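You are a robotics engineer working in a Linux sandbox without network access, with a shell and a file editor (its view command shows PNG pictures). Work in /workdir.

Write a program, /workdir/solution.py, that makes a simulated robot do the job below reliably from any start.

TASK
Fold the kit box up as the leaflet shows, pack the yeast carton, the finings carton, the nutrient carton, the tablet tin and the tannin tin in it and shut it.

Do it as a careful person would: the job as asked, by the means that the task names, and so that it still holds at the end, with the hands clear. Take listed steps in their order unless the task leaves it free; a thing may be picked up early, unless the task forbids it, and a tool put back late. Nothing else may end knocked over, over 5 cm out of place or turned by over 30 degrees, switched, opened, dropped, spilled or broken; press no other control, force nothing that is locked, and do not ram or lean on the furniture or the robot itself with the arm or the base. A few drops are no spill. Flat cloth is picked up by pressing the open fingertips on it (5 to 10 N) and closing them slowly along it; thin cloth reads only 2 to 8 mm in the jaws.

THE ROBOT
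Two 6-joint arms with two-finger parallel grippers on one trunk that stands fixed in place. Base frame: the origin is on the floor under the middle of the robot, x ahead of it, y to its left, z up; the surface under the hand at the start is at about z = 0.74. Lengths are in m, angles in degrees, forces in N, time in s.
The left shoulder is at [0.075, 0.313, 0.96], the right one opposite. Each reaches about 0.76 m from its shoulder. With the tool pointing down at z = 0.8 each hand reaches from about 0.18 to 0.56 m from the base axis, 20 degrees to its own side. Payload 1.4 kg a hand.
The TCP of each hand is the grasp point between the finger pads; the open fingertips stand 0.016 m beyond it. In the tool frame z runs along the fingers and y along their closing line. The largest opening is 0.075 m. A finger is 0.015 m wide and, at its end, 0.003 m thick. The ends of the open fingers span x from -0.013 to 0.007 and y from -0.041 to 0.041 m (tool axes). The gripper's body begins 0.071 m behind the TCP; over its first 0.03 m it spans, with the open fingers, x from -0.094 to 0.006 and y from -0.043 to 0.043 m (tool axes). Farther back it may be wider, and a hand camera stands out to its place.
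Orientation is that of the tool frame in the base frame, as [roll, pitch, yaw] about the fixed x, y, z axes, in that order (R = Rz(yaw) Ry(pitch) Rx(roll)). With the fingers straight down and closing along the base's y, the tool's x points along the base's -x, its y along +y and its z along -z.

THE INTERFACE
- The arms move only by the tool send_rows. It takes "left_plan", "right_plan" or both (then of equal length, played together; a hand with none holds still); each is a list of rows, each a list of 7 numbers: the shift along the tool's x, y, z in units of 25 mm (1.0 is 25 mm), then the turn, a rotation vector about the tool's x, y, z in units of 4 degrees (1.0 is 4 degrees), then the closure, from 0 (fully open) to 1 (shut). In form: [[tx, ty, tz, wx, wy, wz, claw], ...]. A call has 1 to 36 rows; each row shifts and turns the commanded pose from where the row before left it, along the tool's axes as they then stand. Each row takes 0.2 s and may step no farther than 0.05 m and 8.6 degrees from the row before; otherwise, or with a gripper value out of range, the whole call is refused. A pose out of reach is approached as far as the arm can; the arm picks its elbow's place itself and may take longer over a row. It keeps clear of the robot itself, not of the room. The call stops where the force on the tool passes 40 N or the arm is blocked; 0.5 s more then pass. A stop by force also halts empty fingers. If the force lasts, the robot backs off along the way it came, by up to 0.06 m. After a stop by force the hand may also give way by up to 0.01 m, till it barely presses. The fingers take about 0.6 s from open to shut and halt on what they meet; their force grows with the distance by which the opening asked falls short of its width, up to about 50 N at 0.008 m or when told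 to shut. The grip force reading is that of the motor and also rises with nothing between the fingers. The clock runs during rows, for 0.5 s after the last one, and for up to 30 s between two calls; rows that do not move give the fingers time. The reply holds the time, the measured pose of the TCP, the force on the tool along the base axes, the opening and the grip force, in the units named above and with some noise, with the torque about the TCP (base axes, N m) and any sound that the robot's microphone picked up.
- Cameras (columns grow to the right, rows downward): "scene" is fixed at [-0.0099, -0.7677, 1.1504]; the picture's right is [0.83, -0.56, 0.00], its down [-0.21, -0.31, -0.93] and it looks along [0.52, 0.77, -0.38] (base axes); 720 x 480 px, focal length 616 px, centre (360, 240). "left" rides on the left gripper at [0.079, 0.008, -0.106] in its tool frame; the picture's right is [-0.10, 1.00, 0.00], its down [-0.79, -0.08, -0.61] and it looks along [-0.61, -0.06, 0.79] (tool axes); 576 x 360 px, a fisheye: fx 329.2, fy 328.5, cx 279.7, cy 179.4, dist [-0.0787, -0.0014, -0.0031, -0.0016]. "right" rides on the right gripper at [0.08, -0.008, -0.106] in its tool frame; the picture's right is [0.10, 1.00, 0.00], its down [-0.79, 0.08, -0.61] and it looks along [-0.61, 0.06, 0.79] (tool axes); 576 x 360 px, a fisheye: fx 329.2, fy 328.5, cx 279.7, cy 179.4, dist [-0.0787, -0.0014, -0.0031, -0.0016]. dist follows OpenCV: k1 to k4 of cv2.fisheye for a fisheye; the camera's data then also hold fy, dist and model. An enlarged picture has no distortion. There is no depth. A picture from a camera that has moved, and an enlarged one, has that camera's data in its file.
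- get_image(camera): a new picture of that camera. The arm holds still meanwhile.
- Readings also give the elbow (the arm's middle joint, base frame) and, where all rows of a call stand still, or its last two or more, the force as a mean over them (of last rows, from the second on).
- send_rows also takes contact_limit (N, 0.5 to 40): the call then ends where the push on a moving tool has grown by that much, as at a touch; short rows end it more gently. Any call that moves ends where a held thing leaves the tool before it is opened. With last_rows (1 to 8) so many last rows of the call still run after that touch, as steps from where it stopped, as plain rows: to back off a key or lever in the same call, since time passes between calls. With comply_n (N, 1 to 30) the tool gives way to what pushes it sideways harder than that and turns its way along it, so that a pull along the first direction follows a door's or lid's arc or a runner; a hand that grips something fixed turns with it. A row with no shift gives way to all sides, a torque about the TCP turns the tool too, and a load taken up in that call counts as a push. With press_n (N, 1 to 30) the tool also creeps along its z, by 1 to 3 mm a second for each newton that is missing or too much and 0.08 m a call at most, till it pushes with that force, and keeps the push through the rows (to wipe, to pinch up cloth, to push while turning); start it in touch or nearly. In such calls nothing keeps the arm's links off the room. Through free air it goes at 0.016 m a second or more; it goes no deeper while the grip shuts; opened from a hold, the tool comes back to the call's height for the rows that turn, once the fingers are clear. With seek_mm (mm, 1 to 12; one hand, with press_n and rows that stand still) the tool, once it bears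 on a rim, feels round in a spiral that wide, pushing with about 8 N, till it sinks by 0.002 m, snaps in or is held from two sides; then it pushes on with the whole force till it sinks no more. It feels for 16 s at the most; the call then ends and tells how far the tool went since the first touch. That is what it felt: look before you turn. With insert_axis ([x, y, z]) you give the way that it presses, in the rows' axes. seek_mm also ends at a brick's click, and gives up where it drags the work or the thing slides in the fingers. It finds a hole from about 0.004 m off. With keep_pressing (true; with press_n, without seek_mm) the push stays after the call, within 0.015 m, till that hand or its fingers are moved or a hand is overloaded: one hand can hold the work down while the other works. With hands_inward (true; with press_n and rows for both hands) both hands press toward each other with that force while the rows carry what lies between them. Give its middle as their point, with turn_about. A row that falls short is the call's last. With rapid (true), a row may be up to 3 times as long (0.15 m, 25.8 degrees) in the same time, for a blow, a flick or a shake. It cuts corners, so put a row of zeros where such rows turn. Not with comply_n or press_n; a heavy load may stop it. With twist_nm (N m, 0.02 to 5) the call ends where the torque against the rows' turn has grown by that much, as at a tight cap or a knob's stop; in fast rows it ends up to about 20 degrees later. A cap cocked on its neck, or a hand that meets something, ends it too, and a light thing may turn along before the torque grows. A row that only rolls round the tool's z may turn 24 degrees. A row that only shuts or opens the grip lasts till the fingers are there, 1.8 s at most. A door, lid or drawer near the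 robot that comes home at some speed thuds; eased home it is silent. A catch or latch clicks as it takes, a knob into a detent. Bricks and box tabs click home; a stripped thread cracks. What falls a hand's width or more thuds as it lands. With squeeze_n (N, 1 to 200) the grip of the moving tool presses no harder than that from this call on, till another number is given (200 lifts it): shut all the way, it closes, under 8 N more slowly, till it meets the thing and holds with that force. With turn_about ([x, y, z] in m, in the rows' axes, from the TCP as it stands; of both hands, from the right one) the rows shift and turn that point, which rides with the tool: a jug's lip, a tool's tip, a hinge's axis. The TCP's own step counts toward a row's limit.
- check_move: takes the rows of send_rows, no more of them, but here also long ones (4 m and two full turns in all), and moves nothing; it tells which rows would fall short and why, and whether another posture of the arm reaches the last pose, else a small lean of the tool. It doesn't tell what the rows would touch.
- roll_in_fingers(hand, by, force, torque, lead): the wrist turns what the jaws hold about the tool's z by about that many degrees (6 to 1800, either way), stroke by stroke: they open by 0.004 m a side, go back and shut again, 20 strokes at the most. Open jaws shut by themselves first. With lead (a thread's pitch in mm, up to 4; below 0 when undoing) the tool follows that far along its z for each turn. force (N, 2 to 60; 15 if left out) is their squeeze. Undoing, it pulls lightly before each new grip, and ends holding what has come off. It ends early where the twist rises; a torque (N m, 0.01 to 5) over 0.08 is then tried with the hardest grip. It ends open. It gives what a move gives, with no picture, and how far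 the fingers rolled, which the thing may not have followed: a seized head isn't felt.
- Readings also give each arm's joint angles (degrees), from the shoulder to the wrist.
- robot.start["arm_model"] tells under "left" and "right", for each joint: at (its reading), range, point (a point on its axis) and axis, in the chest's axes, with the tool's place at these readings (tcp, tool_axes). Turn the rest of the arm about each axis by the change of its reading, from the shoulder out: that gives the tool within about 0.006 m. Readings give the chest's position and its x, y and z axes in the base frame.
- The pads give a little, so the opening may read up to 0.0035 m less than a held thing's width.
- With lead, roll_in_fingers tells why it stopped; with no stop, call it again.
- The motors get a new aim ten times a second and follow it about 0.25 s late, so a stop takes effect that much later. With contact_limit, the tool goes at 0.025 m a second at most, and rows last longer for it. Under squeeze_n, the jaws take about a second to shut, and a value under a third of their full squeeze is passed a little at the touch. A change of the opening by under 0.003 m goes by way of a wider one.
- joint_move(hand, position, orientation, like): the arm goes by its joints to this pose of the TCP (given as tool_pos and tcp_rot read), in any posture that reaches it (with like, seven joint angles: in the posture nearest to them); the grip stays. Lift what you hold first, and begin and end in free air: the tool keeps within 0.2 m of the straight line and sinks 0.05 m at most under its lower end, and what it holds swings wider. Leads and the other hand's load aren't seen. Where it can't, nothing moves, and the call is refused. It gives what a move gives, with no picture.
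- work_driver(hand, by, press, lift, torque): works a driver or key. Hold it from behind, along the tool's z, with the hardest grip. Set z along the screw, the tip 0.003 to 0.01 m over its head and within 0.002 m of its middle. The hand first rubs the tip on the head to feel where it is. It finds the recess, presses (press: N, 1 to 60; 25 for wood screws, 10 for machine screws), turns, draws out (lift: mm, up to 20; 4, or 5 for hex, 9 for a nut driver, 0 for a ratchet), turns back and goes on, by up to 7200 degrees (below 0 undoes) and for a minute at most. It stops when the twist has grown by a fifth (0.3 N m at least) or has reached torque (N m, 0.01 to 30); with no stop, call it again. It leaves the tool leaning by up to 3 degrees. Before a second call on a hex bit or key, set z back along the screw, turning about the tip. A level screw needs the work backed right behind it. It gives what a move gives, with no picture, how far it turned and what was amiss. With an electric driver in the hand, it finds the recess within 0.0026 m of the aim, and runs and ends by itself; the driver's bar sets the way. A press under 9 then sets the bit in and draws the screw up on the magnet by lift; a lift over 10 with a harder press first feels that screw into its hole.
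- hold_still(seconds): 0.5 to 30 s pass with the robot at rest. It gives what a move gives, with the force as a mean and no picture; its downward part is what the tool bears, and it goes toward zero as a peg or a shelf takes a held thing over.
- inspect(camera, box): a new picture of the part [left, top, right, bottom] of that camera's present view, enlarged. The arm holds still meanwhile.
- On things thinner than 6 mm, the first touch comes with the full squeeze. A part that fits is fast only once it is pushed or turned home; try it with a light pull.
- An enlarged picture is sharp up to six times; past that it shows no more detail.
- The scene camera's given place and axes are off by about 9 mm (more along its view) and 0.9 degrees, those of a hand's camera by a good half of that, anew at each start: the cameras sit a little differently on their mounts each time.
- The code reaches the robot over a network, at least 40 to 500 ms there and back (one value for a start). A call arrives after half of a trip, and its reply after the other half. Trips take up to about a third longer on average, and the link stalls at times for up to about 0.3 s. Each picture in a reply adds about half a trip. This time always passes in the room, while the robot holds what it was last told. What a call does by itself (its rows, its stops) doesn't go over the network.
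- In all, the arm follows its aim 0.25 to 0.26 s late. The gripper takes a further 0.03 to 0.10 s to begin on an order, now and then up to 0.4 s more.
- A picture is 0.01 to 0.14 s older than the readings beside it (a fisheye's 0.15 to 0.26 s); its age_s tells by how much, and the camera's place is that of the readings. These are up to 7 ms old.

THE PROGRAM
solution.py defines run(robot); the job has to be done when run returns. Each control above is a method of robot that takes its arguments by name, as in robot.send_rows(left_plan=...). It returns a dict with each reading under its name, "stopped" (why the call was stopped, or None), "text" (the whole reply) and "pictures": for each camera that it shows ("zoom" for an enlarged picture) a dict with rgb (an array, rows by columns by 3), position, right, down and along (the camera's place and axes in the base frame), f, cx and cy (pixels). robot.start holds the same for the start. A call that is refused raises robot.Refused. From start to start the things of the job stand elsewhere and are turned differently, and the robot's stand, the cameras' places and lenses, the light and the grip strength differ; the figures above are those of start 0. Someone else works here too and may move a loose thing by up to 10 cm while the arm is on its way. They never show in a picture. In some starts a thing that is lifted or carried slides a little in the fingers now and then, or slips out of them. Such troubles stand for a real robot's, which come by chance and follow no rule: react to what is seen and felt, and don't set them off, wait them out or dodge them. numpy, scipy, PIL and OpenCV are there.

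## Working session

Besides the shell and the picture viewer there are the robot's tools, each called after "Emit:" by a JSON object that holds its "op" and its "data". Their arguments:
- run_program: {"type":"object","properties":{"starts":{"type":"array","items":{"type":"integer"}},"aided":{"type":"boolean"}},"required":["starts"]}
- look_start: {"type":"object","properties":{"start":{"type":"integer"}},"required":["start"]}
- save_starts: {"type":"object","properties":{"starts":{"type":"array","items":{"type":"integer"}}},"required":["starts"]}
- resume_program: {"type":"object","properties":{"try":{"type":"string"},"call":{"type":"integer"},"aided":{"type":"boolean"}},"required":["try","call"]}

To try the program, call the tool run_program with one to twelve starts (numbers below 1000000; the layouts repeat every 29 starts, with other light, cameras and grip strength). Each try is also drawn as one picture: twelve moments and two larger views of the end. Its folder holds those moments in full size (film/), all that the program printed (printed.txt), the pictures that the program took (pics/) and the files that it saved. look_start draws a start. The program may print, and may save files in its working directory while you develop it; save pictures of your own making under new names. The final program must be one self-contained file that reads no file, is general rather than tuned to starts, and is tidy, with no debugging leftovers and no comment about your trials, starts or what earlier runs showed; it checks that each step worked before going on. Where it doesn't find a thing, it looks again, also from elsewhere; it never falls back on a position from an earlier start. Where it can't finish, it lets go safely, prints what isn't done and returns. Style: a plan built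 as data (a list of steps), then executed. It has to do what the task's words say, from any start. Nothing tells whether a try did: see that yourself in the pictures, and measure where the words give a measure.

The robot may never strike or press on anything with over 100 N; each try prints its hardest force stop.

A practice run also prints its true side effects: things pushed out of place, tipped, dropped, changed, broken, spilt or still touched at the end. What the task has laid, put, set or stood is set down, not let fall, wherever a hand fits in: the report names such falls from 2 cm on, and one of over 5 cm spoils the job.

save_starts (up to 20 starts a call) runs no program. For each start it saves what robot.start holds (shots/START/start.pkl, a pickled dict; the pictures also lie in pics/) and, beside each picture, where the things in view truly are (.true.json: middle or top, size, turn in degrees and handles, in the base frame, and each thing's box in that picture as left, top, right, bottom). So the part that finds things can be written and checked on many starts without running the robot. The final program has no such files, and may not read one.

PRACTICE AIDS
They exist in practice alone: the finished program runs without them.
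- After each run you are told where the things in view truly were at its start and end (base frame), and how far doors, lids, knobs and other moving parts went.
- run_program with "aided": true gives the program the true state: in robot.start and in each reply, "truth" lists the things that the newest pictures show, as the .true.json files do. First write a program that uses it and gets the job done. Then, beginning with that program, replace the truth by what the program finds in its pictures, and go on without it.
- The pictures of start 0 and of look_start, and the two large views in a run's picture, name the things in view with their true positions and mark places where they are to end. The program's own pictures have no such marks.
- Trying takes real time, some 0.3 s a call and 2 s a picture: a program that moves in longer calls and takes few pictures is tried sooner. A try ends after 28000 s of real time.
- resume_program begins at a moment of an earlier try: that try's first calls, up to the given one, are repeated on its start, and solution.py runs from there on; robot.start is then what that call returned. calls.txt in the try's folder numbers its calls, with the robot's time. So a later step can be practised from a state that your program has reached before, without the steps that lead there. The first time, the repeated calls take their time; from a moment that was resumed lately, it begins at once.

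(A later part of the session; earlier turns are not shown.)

```bash
cd /workdir/dev; cat arms.py; cat model.py
```

```text
# ---------------------------------------------------------------- arms
TIP = 0.016            # the fingertips' ends lie this far beyond the TCP
FULL_OPENING = 0.075
MOST_LEAD = 0.115      # an aim farther than this from the hand counts as a blocked arm
FLEX = np.radians([0.02, 0.055, 0.03, 0.25, 0.2, 0.0])      # what the joints give, unseen by the motors, for each N m
LINK_MASS = (0.0, 1.2, 0.9, 0.45, 0.4, 0.8)


def read_pose(reply, side):
    rotation = Rotation.from_euler('xyz', reply[side + '_tcp_rot'], degrees=True).as_matrix()
    return pose(rotation, reply[side + '_tool_pos'])


def read_camera(picture):
    axes = np.array([picture['right'], picture['down'], picture['along']], float).T
    return pose(Rotation.from_matrix(axes).as_matrix(), picture['position'])


def hand(tip, along, camera_side):
    """Tool pose with the fingertips' middle at tip, fingers pointing along, camera toward camera_side."""
    z = unit(along)
    x = unit(np.asarray(camera_side, float) - z * np.dot(camera_side, z))
    return pose(np.array([x, np.cross(z, x), z]).T, np.asarray(tip, float) - TIP * z)


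class Way:
    """One row's goal: true tool pose, opening, and the force (base axes) to bear with at a point of the tool."""

    def __init__(self, tool, opening, force=(0, 0, 0), at=(0, 0, TIP)):
        self.tool, self.opening, self.force, self.at = tool, opening, np.array(force, float), np.array(at, float)


class Arm:
    """One arm with its errors: motor readings, joint friction and the camera's seat."""

    def __init__(self, side, start):
        self.side = side
        self.chain = Chain(start['arm_model'][side], pose(np.array(start['chest axes']).T, start['chest position']))
        self.read = self.chain.zero.copy()
        self.aim = self.read.copy()
        self.lean = np.zeros(6)          # the way each joint last moved
        self.friction = np.radians([[0.4, 1.25, 0.75, 1.1, 1.0, 0.75], [0.45, 1.3, 1.4, 1.0, 0.85, 0.85]])
        self.softness = 1 / np.array([80.0, 80.0, 80.0, 10.0, 10.0, 10.0])
        self.bearing = np.zeros(6)       # how far the aim lies beyond the goal, to bear on something
        self.errors = np.zeros(24)       # joint offsets, sag, play, camera shift, camera turn
        self.seat = inv(read_pose(start, side)) @ read_camera(start['pictures'][side])
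        self.lens = {key: value for key, value in start['pictures'][side].items() if key != 'rgb'}
        self.card = None                 # the card's log colour in the hand's camera
        self.take(start)
        self.goal = self.read.copy()
        self.asked = self.opening

    def take(self, reply):
        if self.side + '_tool_pos' not in reply:
            return
        seed = np.radians(reply[self.side + '_joint angles'])[self.chain.used]
        self.read = self.chain.solve(read_pose(reply, self.side), seed, -0.1)[0]
        self.opening, self.grip = reply[self.side + '_opening'], reply[self.side + '_finger_force']
        self.force = np.array(reply.get(self.side + '_mean force', reply[self.side + '_ft_force']))

    def gravity(self, q):
        tool, points, axes = self.chain.frames(q)
        centres = [points[1], (points[1] + points[2]) / 2, (points[2] + points[3]) / 2, points[4], points[5],
                   apply(tool, [-0.04, 0, -0.09])]
        levers = np.array(centres)[None] - points[:, None]
        moments = np.cross(levers, [0, 0, -9.81]) * (np.triu(np.ones((6, 6))) * LINK_MASS)[..., None]
        return np.einsum('jk,jk->j', axes, moments.sum(1))

    def state(self):
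        return self.read.copy(), self.gravity(self.read) - (0, 6.5, 4.8, 0, 0, 0), self.lean.copy()

    @staticmethod
    def correction(state, errors):
        _, load, lean = state
        return errors[:6] + errors[6:12] * load + errors[12:18] * lean

    def mount(self, errors=None):
        errors = self.errors if errors is None else errors
        return pose(self.seat[:3, :3] @ rot(errors[21:24]), self.seat[:3, 3] + errors[18:21])

    def joints(self, state=None, errors=None):
        if state is None:
            return self.joints(self.state()) - self.flex()
        return state[0] + self.correction(state, self.errors if errors is None else errors)

    def flex(self):
        return FLEX * (self.aim - self.read - self.drag()) / self.softness

    def tool(self, state=None, errors=None):
        return self.chain.forward(self.joints(state, errors))

    def camera(self, state=None, errors=None):
        return self.tool(state, errors) @ self.mount(errors)

    def goal_joints(self):
        return self.joints((self.goal, *self.state()[1:]))

    def solve(self, tool, seed=None, margin=0.03):
        """True joint angles for a true tool pose, and how far they miss it."""
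        offset = self.errors[:6]
        chain = self.chain
        low, high = chain.low, chain.high
        chain.low, chain.high = low + offset, high + offset
        out = chain.solve(tool, self.joints() if seed is None else seed, margin)
        chain.low, chain.high = low, high
        return out

    def drag(self):
        return np.where(self.lean > 0, self.friction[0], self.friction[1]) * self.lean

    def aims(self, ways):
        """Motor aims that take the true tool along the ways, friction and contact force allowed for."""
        q, out = self.goal_joints(), []
        for way in ways:
            q, _ = self.solve(way.tool, q)
            load = self.gravity(q) - (0, 6.5, 4.8, 0, 0, 0)
            step = q - self.correction((q, load, self.lean), self.errors) - self.goal
            self.lean = np.clip(self.lean + step / np.radians(0.12), -1, 1)
            self.goal = q - self.correction((q, load, self.lean), self.errors)
            tool, jac = self.chain.jacobian(q)
            torque = jac.T @ np.r_[way.force, np.cross(tool[:3, :3] @ way.at, way.force)]
            self.bearing = (self.softness + FLEX) * torque
            self.bearing *= min(1.0, MOST_LEAD / (np.linalg.norm(jac[:3] @ (self.bearing + self.drag())) + 1e-9))
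            out.append((self.goal + self.drag() + self.bearing, way.opening))
        return out

    def rebase(self, way):
        """Take this way as the present goal; the joints rest, so their friction is as it was."""
        lean = self.lean
        self.aims([way])
        self.lean = lean

    def row(self, aim, opening):
        step = inv(self.chain.forward(self.aim)) @ self.chain.forward(aim)
        self.aim, self.asked = aim, opening
        closure = float(np.clip(1 - opening / FULL_OPENING, 0, 1))
        return [*map(float, step[:3, 3] / 0.025), *map(float, np.degrees(rotvec(step[:3, :3])) / 4), closure]

    def learn_friction(self, moved):
        """After a move in free air: how far each joint that moved stayed behind its aim."""
        for j in np.flatnonzero((np.abs(moved) > np.radians(0.3)) & (moved * self.lean > 0) & (np.abs(self.lean) > 0.99)):
            lag = np.clip((self.aim[j] - self.read[j]) * self.lean[j], 0, np.radians(2.6))
            self.friction[int(self.lean[j] < 0), j] += 0.7 * (lag - self.friction[int(self.lean[j] < 0), j])


def between(a, b, step=0.02, angle=5.0):
    """Ways from a (left out) to b."""
    distance, turned = gap(a.tool, b.tool)
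    count = max(1, int(np.ceil(max(distance / step, turned / angle, abs(a.opening - b.opening) / 0.02))))
    shift = pose(position=(0, 0, TIP))
    return [Way(blend(a.tool @ shift, b.tool @ shift, s) @ inv(shift), a.opening + (b.opening - a.opening) * s,
                a.force + (b.force - a.force) * s, a.at + (b.at - a.at) * s)
            for s in np.arange(1, count + 1) / count]


class Mover:
    """Sends rows to the robot and keeps the arms' state."""

    def __init__(self, robot):
        self.robot = robot
        self.arms = {side: Arm(side, robot.start) for side in ('left', 'right')}
        self.clicks = 0

    @staticmethod
    def short_steps(steps):
        """Split steps, each {arm: (motor aim, opening)}, so that no row is too long."""
        out, last, waiting = [], {arm: arm.aim for arm in steps[0]}, steps[::-1]
        while waiting:
            step = waiting.pop()
            gaps = [gap(arm.chain.forward(last[arm]), arm.chain.forward(aim)) for arm, (aim, _) in step.items()]
            parts = int(np.ceil(np.max(np.array(gaps) / (0.044, 7.8))))
            if parts > 1:
                waiting += [{arm: (last[arm] + (aim - last[arm]) * share, opening) for arm, (aim, opening) in step.items()}
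                            for share in np.arange(parts, 0, -1) / parts]
            else:
                out.append(step)
                last = {arm: aim for arm, (aim, _) in step.items()}
        return out

    def play(self, steps, **options):
        reply = self.robot.send_rows(**{arm.side + '_plan': [arm.row(*step[arm]) for step in steps] for arm in steps[0]}, **options)
        self.clicks += sum(line.count('click') for line in reply['text'].split('\n') if line.startswith('heard'))
        for arm in self.arms.values():
            arm.take(reply)
        return reply

    def send(self, aims, **options):
        """aims: {arm: [(motor aim, opening)]}.  Returns why the robot stopped, or None.

        Card that yields to the jaws is reported as a lost hold, so the rows go on after such a stop.
        """
        count = max(len(v) for v in aims.values())
        steps = self.short_steps([{arm: v[min(k, len(v) - 1)] for arm, v in aims.items()} for k in range(count)])
        idle = {arm: (arm.aim, arm.asked) for arm in self.arms.values() if arm not in aims}
        holding, lapses = {arm: idle.pop(arm) for arm in list(idle) if arm.bearing.any()}, 0
        while steps:
            reply = self.play(steps[:36], **options)
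            trouble = reply['stopped'] or ('out of reach' if 'out of reach' in reply['text'] else None)
            if not trouble:
                steps = steps[36:]
            elif 'left the tool' in trouble and lapses < 4:
                row, lapses = int(re.search(r'row (\d+)', trouble + ' row 1').group(1)), lapses + 1
                self.resume(holding)
                steps = self.short_steps([{**idle, **step} for step in steps[row - 1:] + steps[-1:]])
            else:
                holding = {arm: aim for arm, aim in holding.items() if arm.side not in trouble}
                for arm in self.arms.values() if reply['stopped'] else aims:
                    if arm not in holding:
                        self.reseat(arm, reply)
                if reply['stopped']:
                    self.resume(holding)
                return trouble
        return None

    def resume(self, holding):
        """A stop takes both arms' aims back to where they stand; an arm that held the work down gets its own again, bit by bit."""
        stopped = True
        for _ in range(8):
            for arm in self.arms.values() if stopped else ():
                arm.aim = arm.read.copy()
            if all(arm.aim is aim for arm, (aim, _) in holding.items()):
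                break
            stopped = self.play(self.short_steps([holding])[:1] * 2)['stopped']

    def reseat(self, arm, reply):
        """After a move was cut short, make the arm's present pose its aim again."""
        side = arm.side
        if not reply['stopped']:
            try:
                arm.take(self.robot.joint_move(hand=side, position=reply[side + '_tool_pos'],
                                               orientation=reply[side + '_tcp_rot'], like=reply[side + '_joint angles']))
            except self.robot.Refused:
                return
        arm.aim, arm.goal = arm.read.copy(), arm.read.copy()
        arm.lean, arm.bearing = np.zeros((2, 6))

    def follow(self, arm, ways, rest=1, free=False, **options):
        before, aims = arm.read.copy(), arm.aims(ways)
        stopped = self.send({arm: aims + aims[-1:] * rest}, **options)
        if free and not stopped:
            arm.learn_friction(arm.read - before)
        return stopped

    def here(self, arm):
        return Way(arm.chain.forward(arm.goal_joints()), arm.asked)

    def line(self, arm, way, step=0.02, angle=5.0, **options):
        return self.follow(arm, between(self.here(arm), way, step, angle), **options)

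    def swing(self, arm, q, opening):
        """Free move by the joints to true joint angles q."""
        start = arm.goal_joints()
        distance, turned = gap(arm.chain.forward(start), arm.chain.forward(q))
        count = int(max(np.abs(q - start).max() / np.radians(6), distance / 0.03, turned / 7)) + 1
        shares = np.r_[np.arange(1, count) / count, 1 - 0.35 / count, 1.0]
        return self.follow(arm, [Way(arm.chain.forward(start + (q - start) * s), opening) for s in shares], free=True)

    def trim(self, arm, within=0.001, rounds=2):
        """Nudge the joints that rest off their goal, till the fingertips are where they were sent."""
        for _ in range(rounds):
            miss, before = arm.goal - arm.read, arm.read.copy()
            _, jac = arm.chain.jacobian(arm.read)
            if np.linalg.norm(jac[:3] @ miss) < within and np.abs(miss).max() < np.radians(0.7):
                return
            off = np.abs(miss) * np.maximum(np.linalg.norm(jac[:3], axis=0), 0.08) > within / 2
            onward = off & (miss * arm.lean > 0) & (np.abs(arm.lean) > 0.99)
            arm.lean = np.where(off, np.sign(miss), arm.lean)
            aim = np.where(onward, arm.aim + miss, np.where(off, arm.goal + 0.9 * arm.drag(), arm.aim))
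            self.send({arm: [(aim, arm.asked)] * 2})
            arm.learn_friction((arm.read - before) * off * 3)


# ---------------------------------------------------------------- the box blank
# Box frame: origin under the middle of the floor panel, x across to a side wall,
# y from the front wall to the lid, z up.  Lengths in m, fold angles in degrees.
CARD = 0.003
SIDE_X, END_Y, EAR_Y, WALL = 0.1015, 0.0815, 0.0785, 0.049
TOP_Y, INNER_Y, INNER_END = -0.1305, -0.137, -0.1848
LID_Y, FLAP_Y, FLAP_END, WING_X = 0.1305, 0.2835, 0.3235, 0.097
SIDE_END, WING_END = 0.150, 0.137


def mirrored(half):
    return half + [(-x, y) for x, y in half[::-1]]


def make_panels():
    """name: (parent, a point of the crease, direction away from the crease, outline)."""
    panels = {
        'floor': (None, None, None, mirrored([(SIDE_X, END_Y), (SIDE_X, -END_Y)])),
        'front': ('floor', (0, -END_Y), (0, -1), mirrored([(0.103, -END_Y), (0.103, TOP_Y)])),
        'top': ('front', (0, TOP_Y), (0, -1), mirrored([(0.099, TOP_Y), (0.099, INNER_Y)])),
        'inner': ('top', (0, INNER_Y), (0, -1), mirrored([
            (0.099, INNER_Y), (0.096, INNER_END), (0.073, INNER_END), (0.071, -0.1875),
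            (0.040, -0.1875), (0.038, INNER_END)])),
        'back': ('floor', (0, END_Y), (0, 1), mirrored([(SIDE_X, LID_Y), (SIDE_X, END_Y)])),
        'lid': ('back', (0, LID_Y), (0, 1), mirrored([(WING_X, FLAP_Y), (WING_X, LID_Y)])),
        'flap': ('lid', (0, FLAP_Y), (0, 1), mirrored([(0.0795, FLAP_END), (0.0905, FLAP_Y)])),
    }
    for s, tag in ((1, '+'), (-1, '-')):
        def own(points):
            return [(s * x, y) for x, y in points][::s]
        panels['side' + tag] = ('floor', (s * SIDE_X, 0), (s, 0), own([
            (SIDE_X, EAR_Y), (SIDE_END, EAR_Y), (SIDE_END, -EAR_Y), (SIDE_X, -EAR_Y)]))
        panels['front ear' + tag] = ('side' + tag, (s * 0.126, -EAR_Y), (0, -1), own([
            (0.1045, -EAR_Y), (0.148, -EAR_Y), (0.148, -0.119), (0.138, -0.1385), (0.1045, -0.1385)]))
        panels['back ear' + tag] = ('side' + tag, (s * 0.126, EAR_Y), (0, 1), own([
            (0.1045, 0.134), (0.138, 0.134), (0.148, 0.115), (0.148, EAR_Y), (0.1045, EAR_Y)]))
        panels['wing' + tag] = ('lid', (s * WING_X, 0.2), (s, 0), own([
            (WING_X, 0.2765), (WING_END, 0.2612), (WING_END, 0.183), (0.1275, 0.165),
            (0.1165, 0.1485), (0.104, 0.1375), (WING_X, 0.1365)]))
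    return panels


PANELS = make_panels()
HINGES = [name for name in PANELS if name != 'floor']


def crease(name):
    """A point and the axis of a panel's crease, on the flat blank."""
    _, point, outward, _ = PANELS[name]
    return np.array([*point, CARD / 2]), np.cross([*outward, 0.0], UP)


def panel_frames(angles):
    """Where each panel of the flat blank has gone, in the box frame."""
    frames = {'floor': np.eye(4)}
    for name in HINGES:
        frames[name] = frames[PANELS[name][0]] @ about(*crease(name), angles[name])
    return frames


class Box:
    """What is known of the box: its place on the table and its fold angles."""

    def __init__(self, x, y, yaw, table):
        self.place = np.array([x, y, yaw], float)
        self.table = table
        self.angles = dict.fromkeys(HINGES, 0.0)
        self.fixed = {'inner'}      # hinges that are locked, or too close to the next one to be told from it

    def frame(self, place=None):
        x, y, yaw = self.place if place is None else place
        return pose(rot([0, 0, yaw]), [x, y, self.table])

    def set_frame(self, frame):
        self.place = np.array([frame[0, 3], frame[1, 3], np.arctan2(frame[1, 0], frame[0, 0])])

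    def panel(self, name, **angles):
        return self.frame() @ panel_frames({**self.angles, **angles})[name]
```

```bash
cd /workdir/dev; cat roll.py; cat s56.py; cat tr.sh; cat dbg.py; ls runs | tail -15
```

```text
import re,sys
run,s,lo,hi=sys.argv[1],sys.argv[2],int(sys.argv[3]),int(sys.argv[4])
st=dict.fromkeys(['front','top','inner','fe+','fe-','side+','side-'],0); last=None
for l in open(f'../runs/{run}_start{s}/trace.txt'):
    if l.startswith('#'): continue
    n=int(l.split()[0]); ch={k:int(v) for k,v in re.findall(r' (top|inner|front|fe[+-]|side[+-])=(-?\d+)',l)}; st.update(ch)
    m=re.search(r'([LR])\((\S+)\) m\((\S+)\) z\((\S+)\) F\((\S+)\) o(\S+) g(\d+)',l)
    if lo<=n<=hi and (ch or 'STOP' in l or 'click' in l) and m:
        print(n,m[1],m[2].split(',',1)[1],'z'+m[4].split(',')[1],'F'+m[5].split(',',1)[1],'o'+m[6][:-2],'g'+m[7],'| f{front} t{top}/{inner} e{0}/{1} s{2}/{3}'.format(st['fe+'],st['fe-'],st['side+'],st['side-'],**st),'STOP' if 'STOP' in l else '','CLICK' if 'click' in l else '')
import re,sys
for s in sys.argv[2:]:
    L=open(f'../runs/{sys.argv[1]}_start{s}/trace.txt').read().split('\n')
    step=None; out=[]; st={'top':0,'inner':0,'front':0}
    for l in L:
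        m=re.match(r'# STEP (\d+)',l)
        if m: step=int(m.group(1)); 
        if m and step in(5,6): out.append(f'\n  S{step}')
        if step in (5,6):
            if l.startswith('# top ('): out.append('|'+l[11:34].replace(' ',''))
            if l.startswith('# hold {'): out.append('|H'+re.sub(r'\s+',' ',l[14:]))
            if l.startswith('# push up'): out.append('|P'+l[10:])
            if not l.startswith('#'):
                ch=dict(re.findall(r' (top|inner|front)=(-?\d+)',l))
                if ch:
                    st.update({k:int(v) for k,v in ch.items()}); out.append(f"{st['top']}/{st['inner']}")
    print('==',s,' '.join(out))
#!/bin/bash
# tr.sh run from to : compact trace
d=$(ls -d /workdir/runs/$1* | head -1)
awk -v a=${2:-0} -v b=${3:-99999} '{ if ($1!="#") n=$1+0; if (n>=a && n<=b && ($0 ~ /STOP|=|\[/ || ($2!="travel" && $2!="trim" && $2!="locate"))) print }' $d/trace.txt | sed 's/ stroke//; s/-0\([,)]\)/0\1/g; s/,74[0-9],/,/' | cut -c1-${4:-150}


import numpy as np, pickle, time, base64, zlib, sys
np.set_printoptions(precision=1,suppress=True,linewidth=200)
SHORT={'left side':'side-','right side':'side+','left front ear':'front ear-','right front ear':'front ear+','left back ear':'back ear-','right back ear':'back ear+','front wall':'front','wall top':'top','inner wall':'inner','back wall':'back','lid':'lid','lid flap':'flap','left lid wing':'wing-','right lid wing':'wing+'}
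class Log:
    def __init__(self, robot):
        self.r=robot; self.start=robot.start; self.Refused=robot.Refused; self.items=[]; self.note={}; self.extra={}; self.mover=None; self.box=None; self.shown={}; self.job=None; self.locates=[]; self.npics=0; self.t0=time.time()
        self.items.append(('start',{},self.strip(robot.start),{})); self.truth=robot.start.get('truth',[]); self.n=0; self.last=robot.start
    def strip(self,r):
        o={k:v for k,v in r.items() if k!='pictures'}
        o['pictures']={c:{k:v for k,v in p.items() if k!='rgb'} for c,p in r.get('pictures',{}).items()}
        return o
    def __getattr__(self,n):
        f=getattr(self.r,n)
        def g(**kw):
            r=f(**kw); self.n+=1; self.npics+=len(r.get('pictures',{}))
            note=dict(self.note)
            if self.mover: note['arms']={s:dict(aim=a.aim.copy(),goal=a.goal.copy(),lean=a.lean.copy(),errors=a.errors.copy(),state=a.state(),camera=a.camera(),tool=a.tool(),opening=a.opening) for s,a in self.mover.arms.items()}
            if self.box: note['box']=(self.box.place.copy(),self.box.table,dict(self.box.angles))
            self.items.append((n,kw,self.strip(r),note))
            if 'truth' in r: self.truth=list({t['name']:t for t in self.truth+r['truth']}.values())
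            if n=='send_rows': self.last=r
            self.trace(n,kw,r)
            if r.get('stopped') and 'left the tool' not in r['stopped']: print('  STOP',self.n,r['stopped'].split(';')[0].replace('(the readings are from after the stop)','').replace('stopped in ',''))
            return r
        return g
    def trace(self,n,kw,r):
        f=sys._getframe(2); names=[]
        while f and len(names)<2:
            if f.f_code.co_name not in ('send','follow','line','g','<lambda>','<listcomp>','swing'): names.append(f.f_code.co_name)
            f=f.f_back
        t=f"{self.n} {names[0][:9]}"
        if n not in ('send_rows',): t+=' '+n
        if self.mover and self.box and self.truth and 'gauge' in self.extra:
            b=self.truebox(); T=self.extra['gauge']@pose(rot([0,0,b[2]]),[b[0],b[1],self.box.table])
            for s,a in self.mover.arms.items():
                if s+'_plan' in kw:
                    a.take(r); tl=inv(T)@a.tool(); p=apply(tl,[0,0,TIP])*1000; g=apply(inv(T)@self.mover.here(a).tool,[0,0,TIP])*1000; F=a.force@T[:3,:3]
                    t+=f" {s[0].upper()}({p[0]:.0f},{p[1]:.0f},{p[2]:.0f}) m({p[0]-g[0]:.0f},{p[1]-g[1]:.0f},{p[2]-g[2]:.0f}) z({np.degrees(np.arcsin(tl[0,2])):.0f},{np.degrees(np.arcsin(tl[1,2])):.0f}) F({F[0]:.0f},{F[1]:.0f},{F[2]:.0f}) o{a.opening*1000:.1f} g{r[s+'_finger_force']:.0f}"
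        if self.truth:
            now=self.true(); old=self.shown
            for k in list(now)+[k for k in old if k not in now]:
                v=now.get(k,0); o=old.get(k,0)
                if (k=='box' and (o==0 or np.abs(np.array(v)-o).max()>1.1)) or (k!='box' and abs(v-o)>1.4):
                    t+=' '+k.replace('front ear','fe').replace('back ear','be')+'='+(f'{v:.0f}' if k!='box' else ','.join(f'{c:.0f}' for c in v)); old[k]=v
            self.shown=old
        for l in r.get('text','').split('\n'):
            if any(w in l for w in ('sound','hear','click','thud')): t+=' ['+l[:60]+']'
        if r.get('stopped'): t+=' STOP '+r['stopped'][11:50]
        open('trace.txt','a').write(t+'\n')
    def say(self,*a):
        t=' '.join(f'{x:.2f}' if isinstance(x,float) else np.array2string(x,precision=2) if isinstance(x,np.ndarray) else str(x) for x in a).replace("'",''); open('trace.txt','a').write('# '+t+'\n')
    def true(self):
        o={}
        for t in self.truth:
            if t['name']=='kit box': o['box']=(*[round(c*1000) for c in t['centre']],t['yaw'],t['tilt'])
            elif t['name'][8:] in SHORT and abs(t['now'])>0.25: o[SHORT[t['name'][8:]]]=round(t['now'],1)
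        return o
    def save(self):
        pickle.dump(self.items,open('log.pkl','wb')); pickle.dump(self.locates,open('locates.pkl','wb'))
    def checkpoint(self,name,quiet=False,**extra):
        self.extra.update(extra)
        d=dict(arms={s:{k:v for k,v in a.__dict__.items() if k!='chain'} for s,a in self.mover.arms.items()},box=dict(self.box.__dict__),n=self.n,truth=self.truth,extra={**getattr(self,'extra',{}),**extra},start={k:v for k,v in self.items[0][2].items()})
        if self.job and self.job.room.table: r=self.job.room; d['room']=dict(table=r.table,edge=r.edge,things={k:(v.frame,v.low,v.high) for k,v in r.things.items()})
        pickle.dump(d,open(f'ck_{name}.pkl','wb'))
        if not quiet: print('CHECKPOINT',name,'call',self.n)
    def restore(self):
        d=pickle.loads(zlib.decompress(base64.b64decode(STATE))); self.items[0]=('start',{},d['start'],{})
        self.start=d['start']; mv=Mover(self); self.mover=mv; self.n=d['n']
        for s,a in mv.arms.items(): a.__dict__.update(d['arms'][s])
        self.box=Box(0,0,0,0); self.box.__dict__.update(d['box']); self.extra=d['extra']; box=self.box
        self.truth=list({t['name']:t for t in d['start'].get('truth',[])+d.get('truth',[])+self.truth}.values())
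        self.roomstate=d.get('room')
        return mv,self.box
    def zoom(self,centre,half=0.09):
        p=self.items[0][2]['pictures']['scene']; c=apply(inv(read_camera(p)),centre); u,v=project(p,c); h=p['f']*half/c[2]
        return self.inspect(camera='scene',box=[int(max(0,u-1.5*h)),int(max(0,v-h)),int(min(720,u+1.5*h)),int(min(480,v+h))])
    def usetruth(self):
        for t in self.truth:
            if t['name'][8:] in SHORT: self.box.angles[SHORT[t['name'][8:]]]=t['now']
    def rep(self,tag,side='right'):
        a=self.mover.arms[side]; t=apply(inv(self.box.frame())@a.tool(),[0,0,TIP]); g=apply(inv(self.box.frame())@self.mover.here(a).tool,[0,0,TIP])
        print(self.n,tag,'tip',t*1000,'miss',(t-g)*1000,'F',a.force@self.box.frame()[:3,:3],'o',round(a.opening*1000,1),self.last.get(side+'_finger_force'),str(self.true()).replace("'",''),[l for l in self.last.get('text','').split('\n') if 'sound' in l or 'hear' in l or 'click' in l] or '')
    def ang(self,name):
        return [t['now'] for t in self.truth if SHORT.get(t['name'][8:])==name][0] if any(SHORT.get(t['name'][8:])==name for t in self.truth) else 0.0
    def truebox(self):
        t=[t for t in self.truth if t['name']=='kit box'][0]; return np.array([*t['centre'][:2],np.radians(t['yaw'])])
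    def sync(self):
        """box pose and angles from the truth, in the calibrated frame"""
        t=self.truebox(); T=pose(rot([0,0,t[2]]),[t[0],t[1],self.box.table])
        if 'gauge' not in self.extra: self.extra['gauge']=self.box.frame()@inv(T)
        T=self.extra['gauge']@T; self.box.place=np.array([T[0,3],T[1,3],np.arctan2(T[1,0],T[0,0])]); self.usetruth()
        return self.box.frame()

class Aided(Job):
    """the tracker, watched by the truth (if there is any)"""
    def sight(self, arm, hinges, earlier):
        s=Job.sight(self,arm,hinges,earlier); r=self.robot
        self.rec['views'].append(dict(n=r.n,pic=r.npics,side=arm.side,camera=s.camera,lens=arm.lens,card=arm.card,blockers=self.cloud(self.other(arm))[0],opening=arm.opening)); return s
    def locate(self, arm, expected={}):
        r=self.robot; box=self.box; rec=self.rec=dict(before=(box.place.copy(),dict(box.angles)),expected=dict(expected),fixed=set(box.fixed),table=box.table,views=[],caller=sys._getframe(1).f_code.co_name)
        if r.r.__class__.__name__=='Mock': box.angles.update(expected); box.angles.update({k:np.float64(v) for k,v in box.angles.items()}); self.sight(arm,list(expected),[]); return
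        Job.locate(self,arm,expected); mine=rec['fit']=(box.place.copy(),dict(box.angles))
        if r.truth:
            r.sync(); rec['true']=(box.place.copy(),dict(box.angles),r.true()['box'][-1]); dp=mine[0]-box.place; dp[2]=(dp[2]+np.pi)%(2*np.pi)-np.pi
            da={h:mine[1][h]-box.angles[h] for h in HINGES}; da['top']+=da.pop('inner'); da={h:round(v) for h,v in da.items() if abs(v)>4 and h not in box.fixed}
            gross=np.hypot(*dp[:2])>.012 or abs(dp[2])>.08 or any(abs(v)>20 for v in da.values())
            r.say('GROSS' if gross else 'err',np.round(dp*[1000,1000,57.3]).astype(int),da or '')
            if gross: print('GROSS',r.n,rec['caller'],np.round(dp*[1000,1000,57.3]),da)
            else: box.place=mine[0].copy(); box.angles.update(mine[1])
        else: r.say('box',np.round(box.place*[1000,1000,57.3]).astype(int),{h:round(v) for h,v in box.angles.items() if abs(v)>3})
        r.locates.append(rec); r.checkpoint(str(r.n),quiet=True)
    def hold_down(self,hold,force,above=0.012):
        if self.robot.r.__class__.__name__!='Mock': return Job.hold_down(self,hold,force,above)
        self.travel(hold.arm,hold.ways[-1]); self.mover.follow(hold.arm,[Way(hold.ways[-1].tool,0.0,[0,0,-force])]); return True
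    def true_room(self, edge=None):
        from scipy.ndimage import distance_transform_edt
        T={t['name']:t for t in self.robot.truth}; G=self.robot.extra['gauge']; P=np.dstack([GRID,np.full(GRID.shape[:2],.74)])
        free=GRID[...,0]>edge; self.room.edge=edge; self.room.table=self.box.table
        goods=[t for n,t in T.items() if 'carton' in n or ' tin' in n]; yaw=np.radians(goods[0]['yaw']); R=rot([0,0,yaw]); C=np.array([t['centre'] for t in goods])@R; c=(C.min(0)+C.max(0))/2@R.T
        self.room.things['tray']=Slab(G@pose(R,[c[0],c[1],.74]),[-.1,-.115,0],[.1,.115,.028])
        if 'kit box leaflet' in T:
            l=T['kit box leaflet']; F=G@pose(rot([0,0,np.radians(l['yaw']+90)]),[*l['centre'][:2],.74])
            self.room.things['leaflet foot']=Slab(F,[-.1,-.23,0],[.1,.23,.01]); self.room.things['leaflet']=Slab(F@pose(turn([0,1,0],35),[-.095,0,0]),[0,-.23,0],[.01,.23,.32])
        for s in self.room.things.values(): free&=s.distance(P)>0.001
        self.room.free=distance_transform_edt(free)*CELLls: cannot access 'runs': No such file or directory
```

```bash
cd /workdir/dev; python3 s56.py 075 21 25 26 28 24 10 | cut -c1-700; grep -n "STEP" ../runs/075_start21/trace.txt | head -9; cat ../runs/075_start21/printed.txt | tail -3
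```

```text
== 21 
  S5 |right,0.018,1)42[0 |right,0.036,1)42[0 7/0 |right,0.036,1)42[0 14/0 
  S6 |H(right, 45, 0, 1)} 0.11 [ 2. -106. 5.] |P0.04 1 25/6 33/10 38/11 57/11 70/11 85/11 98/11 114/11 58/2
== 25 
  S5 |right,0.036,1)42[0 0/6 |right,0.036,1)42[0 0/8 13/39 0/15 |right,0.036,1)42[0 12/49 3/31 0/22 
  S6 |H(right, 45, 20, 1)} 0.13 [ 21.28 -110.1 5. ] |P-0.04 1 7/35 14/46 18/52 20/67 20/87 20/100 20/115 9/59
== 26 
  S5 |right,0.018,1)42[0 0/6 |right,0.018,1)42[0 |right,0.018,1)42[0 0/11 3/11 |right,0.018,1)42[0 
  S6 |H(right, 45, 20, 1)} 0.12 [ 11.28 -110.1 5. ] |P-0.04 -1 3/7 0/2 23/39 4/13 |H(right, 45, 0, 1)} 0.10 [ 2. -106. 5.] |P0.04 1 10/20 17/29 24/36 42/36 55/36 66/36 78/36 90/36 46/18
== 28 
  S5 |right,0.036,1)42[0 |right,0.036,1)42[0 |right,0.036,1)42[0 0/2 0/4 |right,0.018,1)42[0 |right,0.018,1)42[0 0/7 |right,0.036,1)42[0 13/41 0/17 
  S6 |H(right, 45, 0, 1)} 0.10 [ 2. -106. 5.] |P0.04 1 4/24 10/34 15/41 25/48 28/58 28/71 28/84 28/99 13/50
== 24 
  S5 |right,-0.036,-1)42 |right,-0.036,-1)42 |right,-0.036,-1)42 |right,-0.018,-1)42 |right,-0.018,-1)42 28/18 8/2 |right,-0.018,-1)42 8/7 11/7 
  S6 11/7 |H(left, 45, 0, 1)} 0.12 [ 12. -106. 5.] |H(left, 45, -20, 1)} 0.12 [ 1.28 -110.1 5. ] |H(left, 45, -20, 1)} 0.12 [ 1.28 -110.1 5. ] |H(left, 45, 0, -1)} 0.11 [ -2. -106. 5.]
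== 10 
  S5 |right,-0.036,-1)42 0/9 |right,-0.036,-1)42 13/44 3/27 1/20 
  S6 |H(left, 45, 20, -1)} 0.14 [ -21.28 -110.1 5. ] |H(left, 45, 20, -1)} 0.12 [ -21.28 -110.1 5. ] |H(left, 45, 0, 1)} 0.14 [ 12. -106. 5.] |H(left, 45, -20, 1)} 0.13 [ 1.28 -110.1 5. ]
61:# STEP 0 fold both side walls up 72
223:# STEP 1 turn an ear in front ear+ 62
245:# STEP 2 turn an ear in front ear- 62
284:# STEP 3 turn an ear in back ear- 62
305:# STEP 4 turn an ear in back ear+ 62
348:# STEP 5 lift the inner wall off the table top 13
408:# STEP 6 crease the front walls top 56
447:# STEP 7 roll the front wall over and lock its tabs
667:# STEP 8 press a back ear home back ear- 82
  STOP 99 row 7 (right hand): the arm was blocked (hand on something outside)
0:191 1:206 2:235 3:249 4:280 5:329 6:351 7:506 8:520 9:535 10:628 11:696 12:735 13:784 14:809 15:832 16:869 17:894 18:937 19:963 20:1038
real 2358 cpu 240 clock 2485.3
```

```bash
cd /workdir/dev; awk '/STEP 6/,/STEP 7/' ../runs/075_start24/trace.txt | grep -v "sight\| view\| travel" | cut -c1-170 | head -50; echo; awk '/STEP 6/,/STEP 7/' ../runs/075_start10/trace.txt | grep -v "sight\| view" | grep -v "travel [LR].*g[0-9]*$" | cut -c1-170 | head -50
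```

```text
# STEP 6 crease the front walls top 56
# arrange [-1.08] [-0.19] [-100.   90.    0.] -10.00
426 play R(125,2,55) m(0,1,-6) z(-19,-0) F(-3,0,1) o37.4 g0
427 play R(113,1,19) m(1,-0,-3) z(-18,-1) F(0,0,1) o36.0 g0
428 play R(108,2,17) m(-5,1,-5) z(-19,-0) F(1,-1,-0) o36.0 g0
429 play R(113,1,21) m(0,-0,-1) z(-18,-1) F(0,-0,-1) o36.0 g0
430 play R(113,1,22) m(1,-1,-1) z(-18,-1) F(1,0,-0) o7.7 g0
431 play R(107,-0,23) m(1,-7,-3) z(-19,-2) F(3,-2,4) o2.5 g20 box=255,-297,741,3,0 side+=72 front=0
432 play R(108,-1,23) m(-3,-5,-3) z(-19,-2) F(3,-2,1) o2.5 g20 box=251,-294,741,3,0
433 play R(104,5,14) m(-6,1,-9) z(-19,-0) F(-0,-0,1) o35.2 g0
434 play R(125,6,65) m(-0,2,-6) z(-19,-0) F(-1,0,-1) o35.2 g0
435 play R(126,6,90) m(0,2,-2) z(-18,-0) F(0,1,-1) o35.2 g0
436 play R(-4,-79,113) m(1,5,0) z(-15,37) F(2,-1,-1) o74.3 g0
437 play R(-5,-80,96) m(-0,4,-4) z(-15,38) F(1,0,1) o74.3 g0
439 play R(6,13,128) m(-1,4,-6) z(-23,0) F(1,1,0) o74.3 g0
# fit 0.54 True []
# err [ 0 -2  0] 
# arrange [-0.21] [-0.21] [0. 0. 0.] 0.00
# pair -0.23 -0.21 -0.01
# hold {kind: (left, 45, 0, 1)} 0.12 [  12. -106.    5.]
441 play R(37,-220,184) m(-4,2,4) z(1,-1) F(1,0,-0) o74.3 g0
442 play L(92,-66,69) m(81,38,16) z(5,-44) F(-2,2,1) o0.0 g32
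443 play L(9,-104,57) m(-2,-0,5) z(-0,-47) F(-0,2,1) o0.0 g32
444 reseat joint_move
445 play L(11,-100,9) m(1,3,-9) z(-0,-46) F(-0,-0,-0) o0.0 g32
446 play L(12,-108,8) m(2,-5,2) z(0,-49) F(-0,-2,7) o0.0 g32
447 reseat joint_move
# hold failed [ 1.92 -1.6   0.77]
448 play L(16,-73,59) m(3,8,-11) z(0,-47) F(0,-4,-0) o0.0 g32
449 play L(21,-85,160) m(8,-5,-3) z(0,-50) F(0,0,-2) o0.0 g32
450 play L(6,71,180) m(-1,-3,1) z(19,-20) F(1,-4,0) o74.9 g0
452 play L(66,98,147) m(6,1,-7) z(-1,-20) F(-1,1,-1) o74.9 g0
# fit 0.50 True [side-, front ear-]
454 play L(-22,89,156) m(-0,0,-5) z(-1,-20) F(-0,3,-1) o74.9 g0
# fit 0.46 True []
# err [ 1 -1  0] {top: 5}
# arrange [-0.24] [-0.24] [0. 0. 0.] 0.00
# pair -0.26 -0.24 -0.01
# hold {kind: (left, 45, -20, 1)} 0.12 [   1.28 -110.1     5.  ]
456 play L(-1,-80,125) m(1,24,3) z(-11,-42) F(-0,1,2) o0.0 g43
457 reseat joint_move
458 play L(-1,-107,32) m(1,-2,14) z(-12,-46) F(-0,0,1) o0.0 g42
459 play L(-2,-110,14) m(1,-6,7) z(-12,-48) F(0,-1,1) o0.0 g43
460 reseat joint_move
# hold failed [-3.12  3.78  4.51]
461 play L(6,-78,68) m(-1,3,-5) z(-12,-47) F(1,-3,-0) o0.0 g42 box=251,-292,742,3,0
462 play L(7,-80,157) m(1,1,-6) z(-12,-48) F(-0,1,-1) o0.0 g43
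463 play L(5,83,166) m(-3,10,-13) z(19,-19) F(1,-2,-1) o74.8 g0
465 play L(64,97,156) m(2,-0,2) z(-0,-22) F(-2,5,-1) o74.8 g0
# fit 0.51 True []

# STEP 6 crease the front walls top 56
# arrange [-0.89] [-0.42] [-80.  30.   0.] -20.00
428 play R(124,2,89) m(-0,2,-3) z(-21,0) F(-3,0,-0) o36.4 g0
429 play R(125,1,61) m(0,1,1) z(-20,-0) F(1,1,1) o36.4 g0
430 play R(110,-0,23) m(-1,-1,0) z(-20,-0) F(1,1,1) o36.4 g0
431 play R(109,-1,21) m(-2,-2,-2) z(-20,-0) F(-1,0,1) o2.3 g50 side+=70
432 play R(108,-2,22) m(0,-3,-4) z(-21,-0) F(2,-0,-0) o2.4 g22 box=240,-343,742,-5,0
433 play R(108,-0,24) m(-1,-2,-1) z(-20,-1) F(3,0,-2) o2.4 g22
434 play R(106,4,21) m(-3,2,-1) z(-20,1) F(-1,0,1) o36.2 g0
435 play R(126,4,66) m(-0,2,-3) z(-20,1) F(-0,0,-1) o36.2 g0
436 play R(8,-32,129) m(1,6,1) z(-22,18) F(3,-0,-0) o75.1 g0 side-=72 fe-=57
438 play R(26,65,178) m(-1,-1,-2) z(3,-39) F(1,2,0) o75.1 g0
# fit 0.45 True []
# err [3 0 1] {side-: -6, front ear-: 7}
# arrange [-0.44] [-0.44] [0. 0. 0.] 0.00
# pair -0.47 -0.44 -0.20
# hold {kind: (left, 45, 20, -1)} 0.14 [ -21.28 -110.1     5.  ]
440 play R(70,-172,182) m(-2,-0,2) z(0,-0) F(-2,2,-0) o75.1 g0
441 play L(53,-45,131) m(77,46,7) z(23,-43) F(0,-1,1) o0.2 g28
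442 play L(14,-71,130) m(38,20,6) z(21,-45) F(-0,1,1) o0.2 g28
443 play L(12,-65,59) m(36,24,38) z(20,-42) F(-1,2,1) o0.2 g28
444 reseat joint_move
445 play L(10,-70,68) m(35,18,58) z(20,-44) F(1,-0,1) o0.2 g28
446 reseat joint_move
# hold failed [28.36 36.93 52.7 ]
447 play L(4,-59,63) m(10,-16,-58) z(19,-43) F(3,-4,-1) o0.2 g28
448 reseat joint_move
449 play L(3,-59,69) m(-0,2,-53) z(19,-43) F(-1,1,-1) o0.2 g28
450 reseat joint_move
451 play L(-10,83,174) m(1,1,-1) z(-13,-39) F(3,-3,0) o75.1 g0
453 play L(-28,130,139) m(-1,1,-1) z(-14,-39) F(2,-3,0) o75.1 g0
# fit 0.38 False []
455 play L(59,123,139) m(3,1,1) z(5,-38) F(2,-3,0) o75.1 g0
# fit 0.45 True []
# err [0 0 1] 
# arrange [-0.48] [-0.48] [0. 0. 0.] 0.00
# pair -0.51 -0.48 -0.20
# hold {kind: (left, 45, 20, -1)} 0.12 [ -21.28 -110.1     5.  ]
457 play L(57,122,190) m(2,-0,4) z(5,-39) F(0,-0,-2) o75.1 g0
458 play L(-12,-38,152) m(16,52,-11) z(15,-46) F(-1,2,0) o0.1 g27
459 reseat joint_move
460 play L(-12,-35,157) m(15,54,137) z(15,-46) F(1,-0,-0) o0.1 g27
461 reseat joint_move
462 play L(-11,-36,165) m(16,52,155) z(16,-47) F(-0,0,0) o0.1 g27
463 reseat joint_move
# hold failed [ 16.06  72.44 138.63]
464 play L(-21,-10,209) m(1,-1,2) z(15,-46) F(1,-4,0) o0.1 g26
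465 play L(-29,108,153) m(-0,1,-5) z(-13,-38) F(0,-2,-1) o74.9 g0
467 play L(55,122,137) m(-1,0,-1) z(4,-38) F(2,-2,-1) o74.9 g0
# fit 0.45 True []
```

```bash
cd /workdir/dev; grep -n "STEP 7" -A1 ../runs/075_start25/trace.txt | cut -c1-100; for s in 25 28 16 20; do echo == $s; tail -2 ../runs/075_start$s/printed.txt | head -1; grep FAILED ../runs/075_start$s/printed.txt | cut -c1-300; done; python3 roll.py 075 25 330 470 | head -90
```

```text
522:# STEP 7 roll the front wall over and lock its tabs
523-# pair 0.15 0.14 0.15
== 25
0:226 1:241 2:271 3:299 4:329 5:385 6:406 7:865
FAILED 7 roll the front wall over and lock its tabs [] {'box': (372, 28, 741, -169.0, 0), 'back ear+': 66.1, 'side+': 82.1, 'wing+': 0.6, 'front ear+': 81.7, 'front': 53.6, 'top': 33.8, 'flap': 1.4, 'wing-': 0.4, 'back ear-': 74.4, 'side-': 82.1, 'inner': 76.7, 'front ear-': 81.7}
== 28
0:189 1:203 2:230 3:244 4:276 5:389 6:412 7:840
FAILED 7 roll the front wall over and lock its tabs [] {'box': (314, -88, 741, 179.0, 0), 'side+': 80.0, 'front': 52.2, 'front ear+': 79.8, 'top': 33.0, 'back ear+': 61.7, 'inner': 75.0, 'side-': 81.3, 'front ear-': 80.7, 'back ear-': 77.5, 'wing-': 0.6, 'wing+': 1.3, 'flap': 1.0}
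== 16
0:157 1:186 2:213 3:241 4:270 5:319 6:350 7:586
FAILED 7 roll the front wall over and lock its tabs [] {'box': (325, -200, 742, 180.0, 0), 'front ear+': 85.3, 'side+': 76.3, 'back ear+': 68.8, 'front': 51.5, 'top': 31.6, 'inner': 75.8, 'wing+': 0.6, 'back ear-': 74.5, 'wing-': 0.4, 'side-': 78.6, 'front ear-': 82.2}
== 20
0:146 1:160 2:188 3:202 4:218 5:261 6:306 7:826
FAILED 7 roll the front wall over and lock its tabs [] {'box': (338, -48, 742, 179.0, 0), 'side+': 81.9, 'back ear+': 61.3, 'front ear+': 81.5, 'front': 53.4, 'top': 40.6, 'inner': 69.1, 'wing-': 0.6, 'back ear-': 75.7, 'flap': 0.3, 'side-': 81.9, 'front ear-': 81.5}
336 R 1,20 z0 F-2,-0 o2 g23 | f0 t0/0 e61/76 s72/72  
337 R 2,26 z-0 F-1,-3 o2 g22 | f0 t0/0 e61/76 s70/72  
351 R -151,20 z-41 F-4,8 o48 g0 | f0 t0/6 e61/76 s70/72  
352 R -160,13 z-20 F2,8 o48 g0 | f0 t0/6 e61/75 s70/72  
364 R -160,2 z2 F-4,15 o51 g10 | f0 t0/8 e61/75 s70/72  
365 R -151,21 z-40 F-2,9 o49 g2 | f0 t13/39 e61/75 s70/72  
366 R -161,12 z-18 F2,6 o49 g0 | f0 t0/15 e61/75 s70/72  
379 R -150,20 z-40 F-4,10 o48 g1 | f0 t12/49 e61/75 s70/72  
380 R -160,11 z-16 F1,6 o48 g2 | f0 t3/31 e61/75 s70/72  
381 R -173,56 z-1 F3,-1 o72 g0 | f0 t0/22 e61/75 s70/72  
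393 L -149,31 z45 F-3,-2 o30 g1 | f0 t7/35 e61/75 s70/72  
394 L -141,38 z46 F-2,-6 o30 g3 | f0 t14/46 e61/75 s70/72  
395 L -136,43 z51 F-4,-3 o30 g2 | f0 t18/52 e61/75 s70/72  
396 L -129,47 z57 F-5,-1 o30 g3 | f0 t20/67 e61/75 s70/72  
397 L -119,46 z57 F-5,1 o30 g2 | f0 t20/87 e61/75 s70/72  
398 L -113,44 z57 F-6,1 o30 g1 | f0 t20/100 e61/75 s70/72  
399 L -107,39 z57 F-6,3 o30 g1 | f0 t20/115 e70/75 s70/72  
400 L -181,117 z48 F0,-1 o30 g0 | f0 t9/59 e61/75 s70/72  
414 L -149,22 z31 F-3,1 o2 g52 | f0 t6/53 e61/75 s70/72  
415 L -113,83 z-11 F-6,-3 o2 g52 | f41 t9/46 e64/75 s68/72  
416 L -127,51 z8 F2,-0 o36 g0 | f17 t9/52 e61/75 s68/72  
442 L -141,40 z16 F-1,1 o2 g48 | f16 t7/52 e61/75 s68/72  
443 L -105,78 z-16 F-5,-4 o2 g48 | f55 t7/42 e72/75 s68/72  
444 L -127,52 z2 F2,-1 o36 g0 | f24 t7/52 e61/75 s68/72  
453 L -89,42 z44 F-1,-3 o65 g1 | f36 t7/52 e61/75 s68/72  
454 L -81,53 z47 F-2,-4 o66 g2 | f51 t7/52 e69/75 s68/72  
455 L -76,63 z52 F-3,-3 o66 g3 | f64 t7/52 e77/80 s68/72  
456 L -71,64 z57 F-4,-1 o66 g2 | f78 t7/52 e84/85 s68/72  
457 L -75,57 z58 F-3,1 o42 g1 | f83 t7/54 e90/87 s68/72  
458 L -68,55 z50 F-3,-1 o41 g0 | f92 t7/54 e104/99 s68/72  
460 L -67,53 z40 F-2,3 o39 g0 | f94 t9/61 e108/102 s68/74  
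462 L -67,55 z29 F-2,8 o36 g2 | f94 t9/66 e110/102 s68/74  
464 L -69,56 z19 F-1,12 o37 g3 | f94 t9/69 e112/104 s68/76  
466 L -70,59 z8 F-0,17 o38 g2 | f94 t11/72 e113/104 s68/76  
467 L -70,58 z7 F0,17 o38 g2 | f94 t11/73 e113/104 s68/76  
468 L -68,57 z7 F-3,24 o37 g1 | f94 t13/73 e115/106 s68/78  
469 L -68,55 z6 F-3,26 o37 g1 | f94 t13/75 e115/106 s68/78  
470 L -70,51 z6 F-2,28 o37 g1 | f94 t13/76 e115/106 s68/78  
```

```bash
cd /workdir/dev; python3 roll.py 075 20 300 420 | head -100; awk '/STEP 7/,0' ../runs/075_start20/trace.txt | grep "^#" | grep -v "goal\|fit\|err" | head -20 | cut -c1-100; ls ../runs/075_start20/ | grep ck_3
```

```text
300 L -179,121 z48 F0,-2 o29 g0 | f0 t5/59 e68/76 s67/75  
313 L -148,24 z29 F-5,4 o2 g48 | f0 t2/59 e68/76 s67/75  
314 L -109,82 z-14 F-6,-3 o2 g49 | f48 t6/46 e68/76 s67/75  
315 L -124,53 z6 F2,-0 o36 g0 | f21 t6/54 e68/76 s67/75  
344 L -89,45 z45 F-3,-3 o66 g1 | f38 t6/54 e68/76 s67/75  
345 L -80,55 z47 F-4,-3 o66 g2 | f54 t6/54 e72/76 s67/75  
346 L -76,61 z52 F-4,-1 o66 g2 | f65 t6/54 e78/81 s67/75  
347 L -71,66 z58 F-4,-0 o66 g1 | f78 t6/54 e84/86 s67/75  
348 L -75,58 z59 F-3,1 o42 g1 | f82 t6/55 e88/87 s67/75  
349 L -69,56 z50 F-2,-1 o41 g0 | f89 t6/58 e100/92 s67/75  
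351 L -68,54 z40 F-1,2 o39 g2 | f89 t6/65 e104/94 s69/75  
353 L -68,56 z31 F-1,8 o37 g3 | f92 t6/68 e108/96 s70/75  
354 L -68,55 z30 F0,9 o38 g2 | f92 t6/70 e108/96 s70/75  
355 L -68,58 z19 F-1,14 o38 g3 | f92 t7/71 e110/96 s72/75  
356 L -68,57 z19 F0,14 o38 g3 | f92 t7/73 e110/98 s72/75  
357 L -69,60 z8 F-0,19 o38 g2 | f92 t7/74 e113/98 s74/75  
358 L -69,59 z8 F1,18 o38 g3 | f92 t7/76 e113/98 s74/75  
359 L -67,56 z7 F-3,27 o37 g0 | f92 t12/76 e116/100 s77/75  
360 L -69,53 z7 F-2,27 o37 g1 | f92 t12/78 e116/100 s77/75  
361 L -70,52 z7 F-3,30 o37 g1 | f92 t12/78 e116/100 s79/75  
362 L -66,56 z3 F-1,7 o31 g6 | f92 t10/83 e116/100 s79/75  
363 L -68,56 z2 F1,8 o26 g5 | f92 t10/83 e116/95 s79/75  
364 L -70,57 z2 F3,10 o22 g6 | f92 t10/85 e112/92 s79/75  
365 L -73,57 z2 F2,11 o19 g7 | f89 t10/85 e109/90 s79/75  
366 L -78,64 z4 F-4,1 o35 g0 | f84 t8/78 e88/88 s76/75  
367 L -70,54 z6 F-4,27 o37 g0 | f92 t12/83 e102/104 s80/75  
368 L -72,49 z5 F-3,28 o37 g0 | f92 t12/85 e102/104 s80/75  
369 L -73,48 z5 F-3,30 o37 g0 | f92 t12/88 e102/104 s82/75  
370 L -69,52 z2 F-1,7 o29 g0 | f90 t12/92 e98/100 s82/75  
371 L -72,52 z1 F2,5 o26 g4 | f90 t12/97 e89/89 s82/75  
372 L -71,51 z1 F3,10 o23 g4 | f90 t10/100 e89/89 s82/75  
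373 L -73,51 z2 F3,10 o19 g6 | f90 t10/104 e89/89 s82/75  
374 L -73,59 z6 F-3,1 o35 g0 | f90 t8/80 e89/89 s78/75  
375 L -73,49 z5 F-4,25 o37 g0 | f90 t12/96 e92/93 s80/75  
376 L -75,45 z5 F-4,26 o37 g0 | f90 t16/102 e92/93 s80/75  
377 L -67,33 z7 F-1,25 o38 g1 | f90 t20/106 e92/93 s83/75  
378 L -69,27 z2 F-1,9 o26 g35 | f90 t28/118 e90/90 s85/75  
379 L -66,25 z2 F-1,3 o29 g2 | f90 t28/115 e90/90 s85/75 STOP 
383 L -69,25 z2 F2,2 o29 g2 | f90 t26/117 e90/90 s85/75  
384 L -68,23 z2 F1,7 o26 g6 | f90 t25/124 e90/90 s85/75 STOP 
389 L -79,21 z-0 F0,-6 o8 g54 | f90 t56/124 e90/90 s88/75  
390 L -78,26 z-0 F-0,-0 o9 g18 | f90 t53/124 e90/90 s88/75  
391 L -79,26 z-1 F1,-4 o8 g55 | f90 t56/124 e90/90 s88/75  
392 L -78,27 z-0 F-0,-0 o9 g18 | f90 t54/124 e90/90 s88/75  
393 L -79,27 z-1 F1,-3 o8 g47 | f90 t56/124 e90/90 s88/75  
394 L -78,28 z-0 F0,-0 o9 g14 | f90 t53/124 e90/90 s88/75  
395 L -79,28 z-0 F1,-1 o8 g50 | f90 t56/124 e90/90 s88/75  
396 R 68,76 z-28 F-0,-2 o0 g0 | f90 t56/124 e90/90 s88/88  
399 R -91,70 z-33 F0,-0 o0 g0 | f90 t56/122 e90/90 s88/88  
401 R -92,59 z-33 F4,14 o0 g0 | f90 t58/122 e90/90 s88/88  
408 L -78,30 z-1 F0,0 o9 g14 | f90 t53/122 e90/90 s88/88  
409 L -79,30 z-1 F0,0 o8 g50 | f90 t56/122 e90/90 s88/88  
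415 R -95,58 z-33 F2,9 o0 g1 | f90 t58/122 e90/90 s88/88  
# STEP 7 roll the front wall over and lock its tabs
# pair 0.12 0.14 0.12
# hold {kind: (right, 26, 0, 0)} 0.15 [ 0. 50.  5.]
# pull {how: (-0.025, 1, 0.2)} [0.12]
# arrange [0.06] [0.14] [ 0. 30.  0.] -10.00
# pair 0.15 0.14 0.15
# hold {kind: (right, 26, 0, 0)} 0.15 [ 0. 50.  5.]
# push up 0.00 1
# ridge [0.13] -0.19 0.02
# ridge [0.13] -0.19 0.02
# ridge [0.13] -0.18 0.02
# pair 0.15 0.14 0.15
# hold {kind: (right, 26, 0, 0)} 0.15 [-0. 50.  5.]
# push up 0.00 1
# ridge [0.13] -0.19 0.02
# ridge [0.13] -0.20 0.02
# ridge [0.13] -0.18 0.02
# pair 0.15 0.14 0.15
# hold {kind: (right, 26, 0, 0)} 0.15 [-0. 50.  5.]
# ridge [0.13] -0.22 0.02
ck_306.pkl
ck_320.pkl
ck_337.pkl
```

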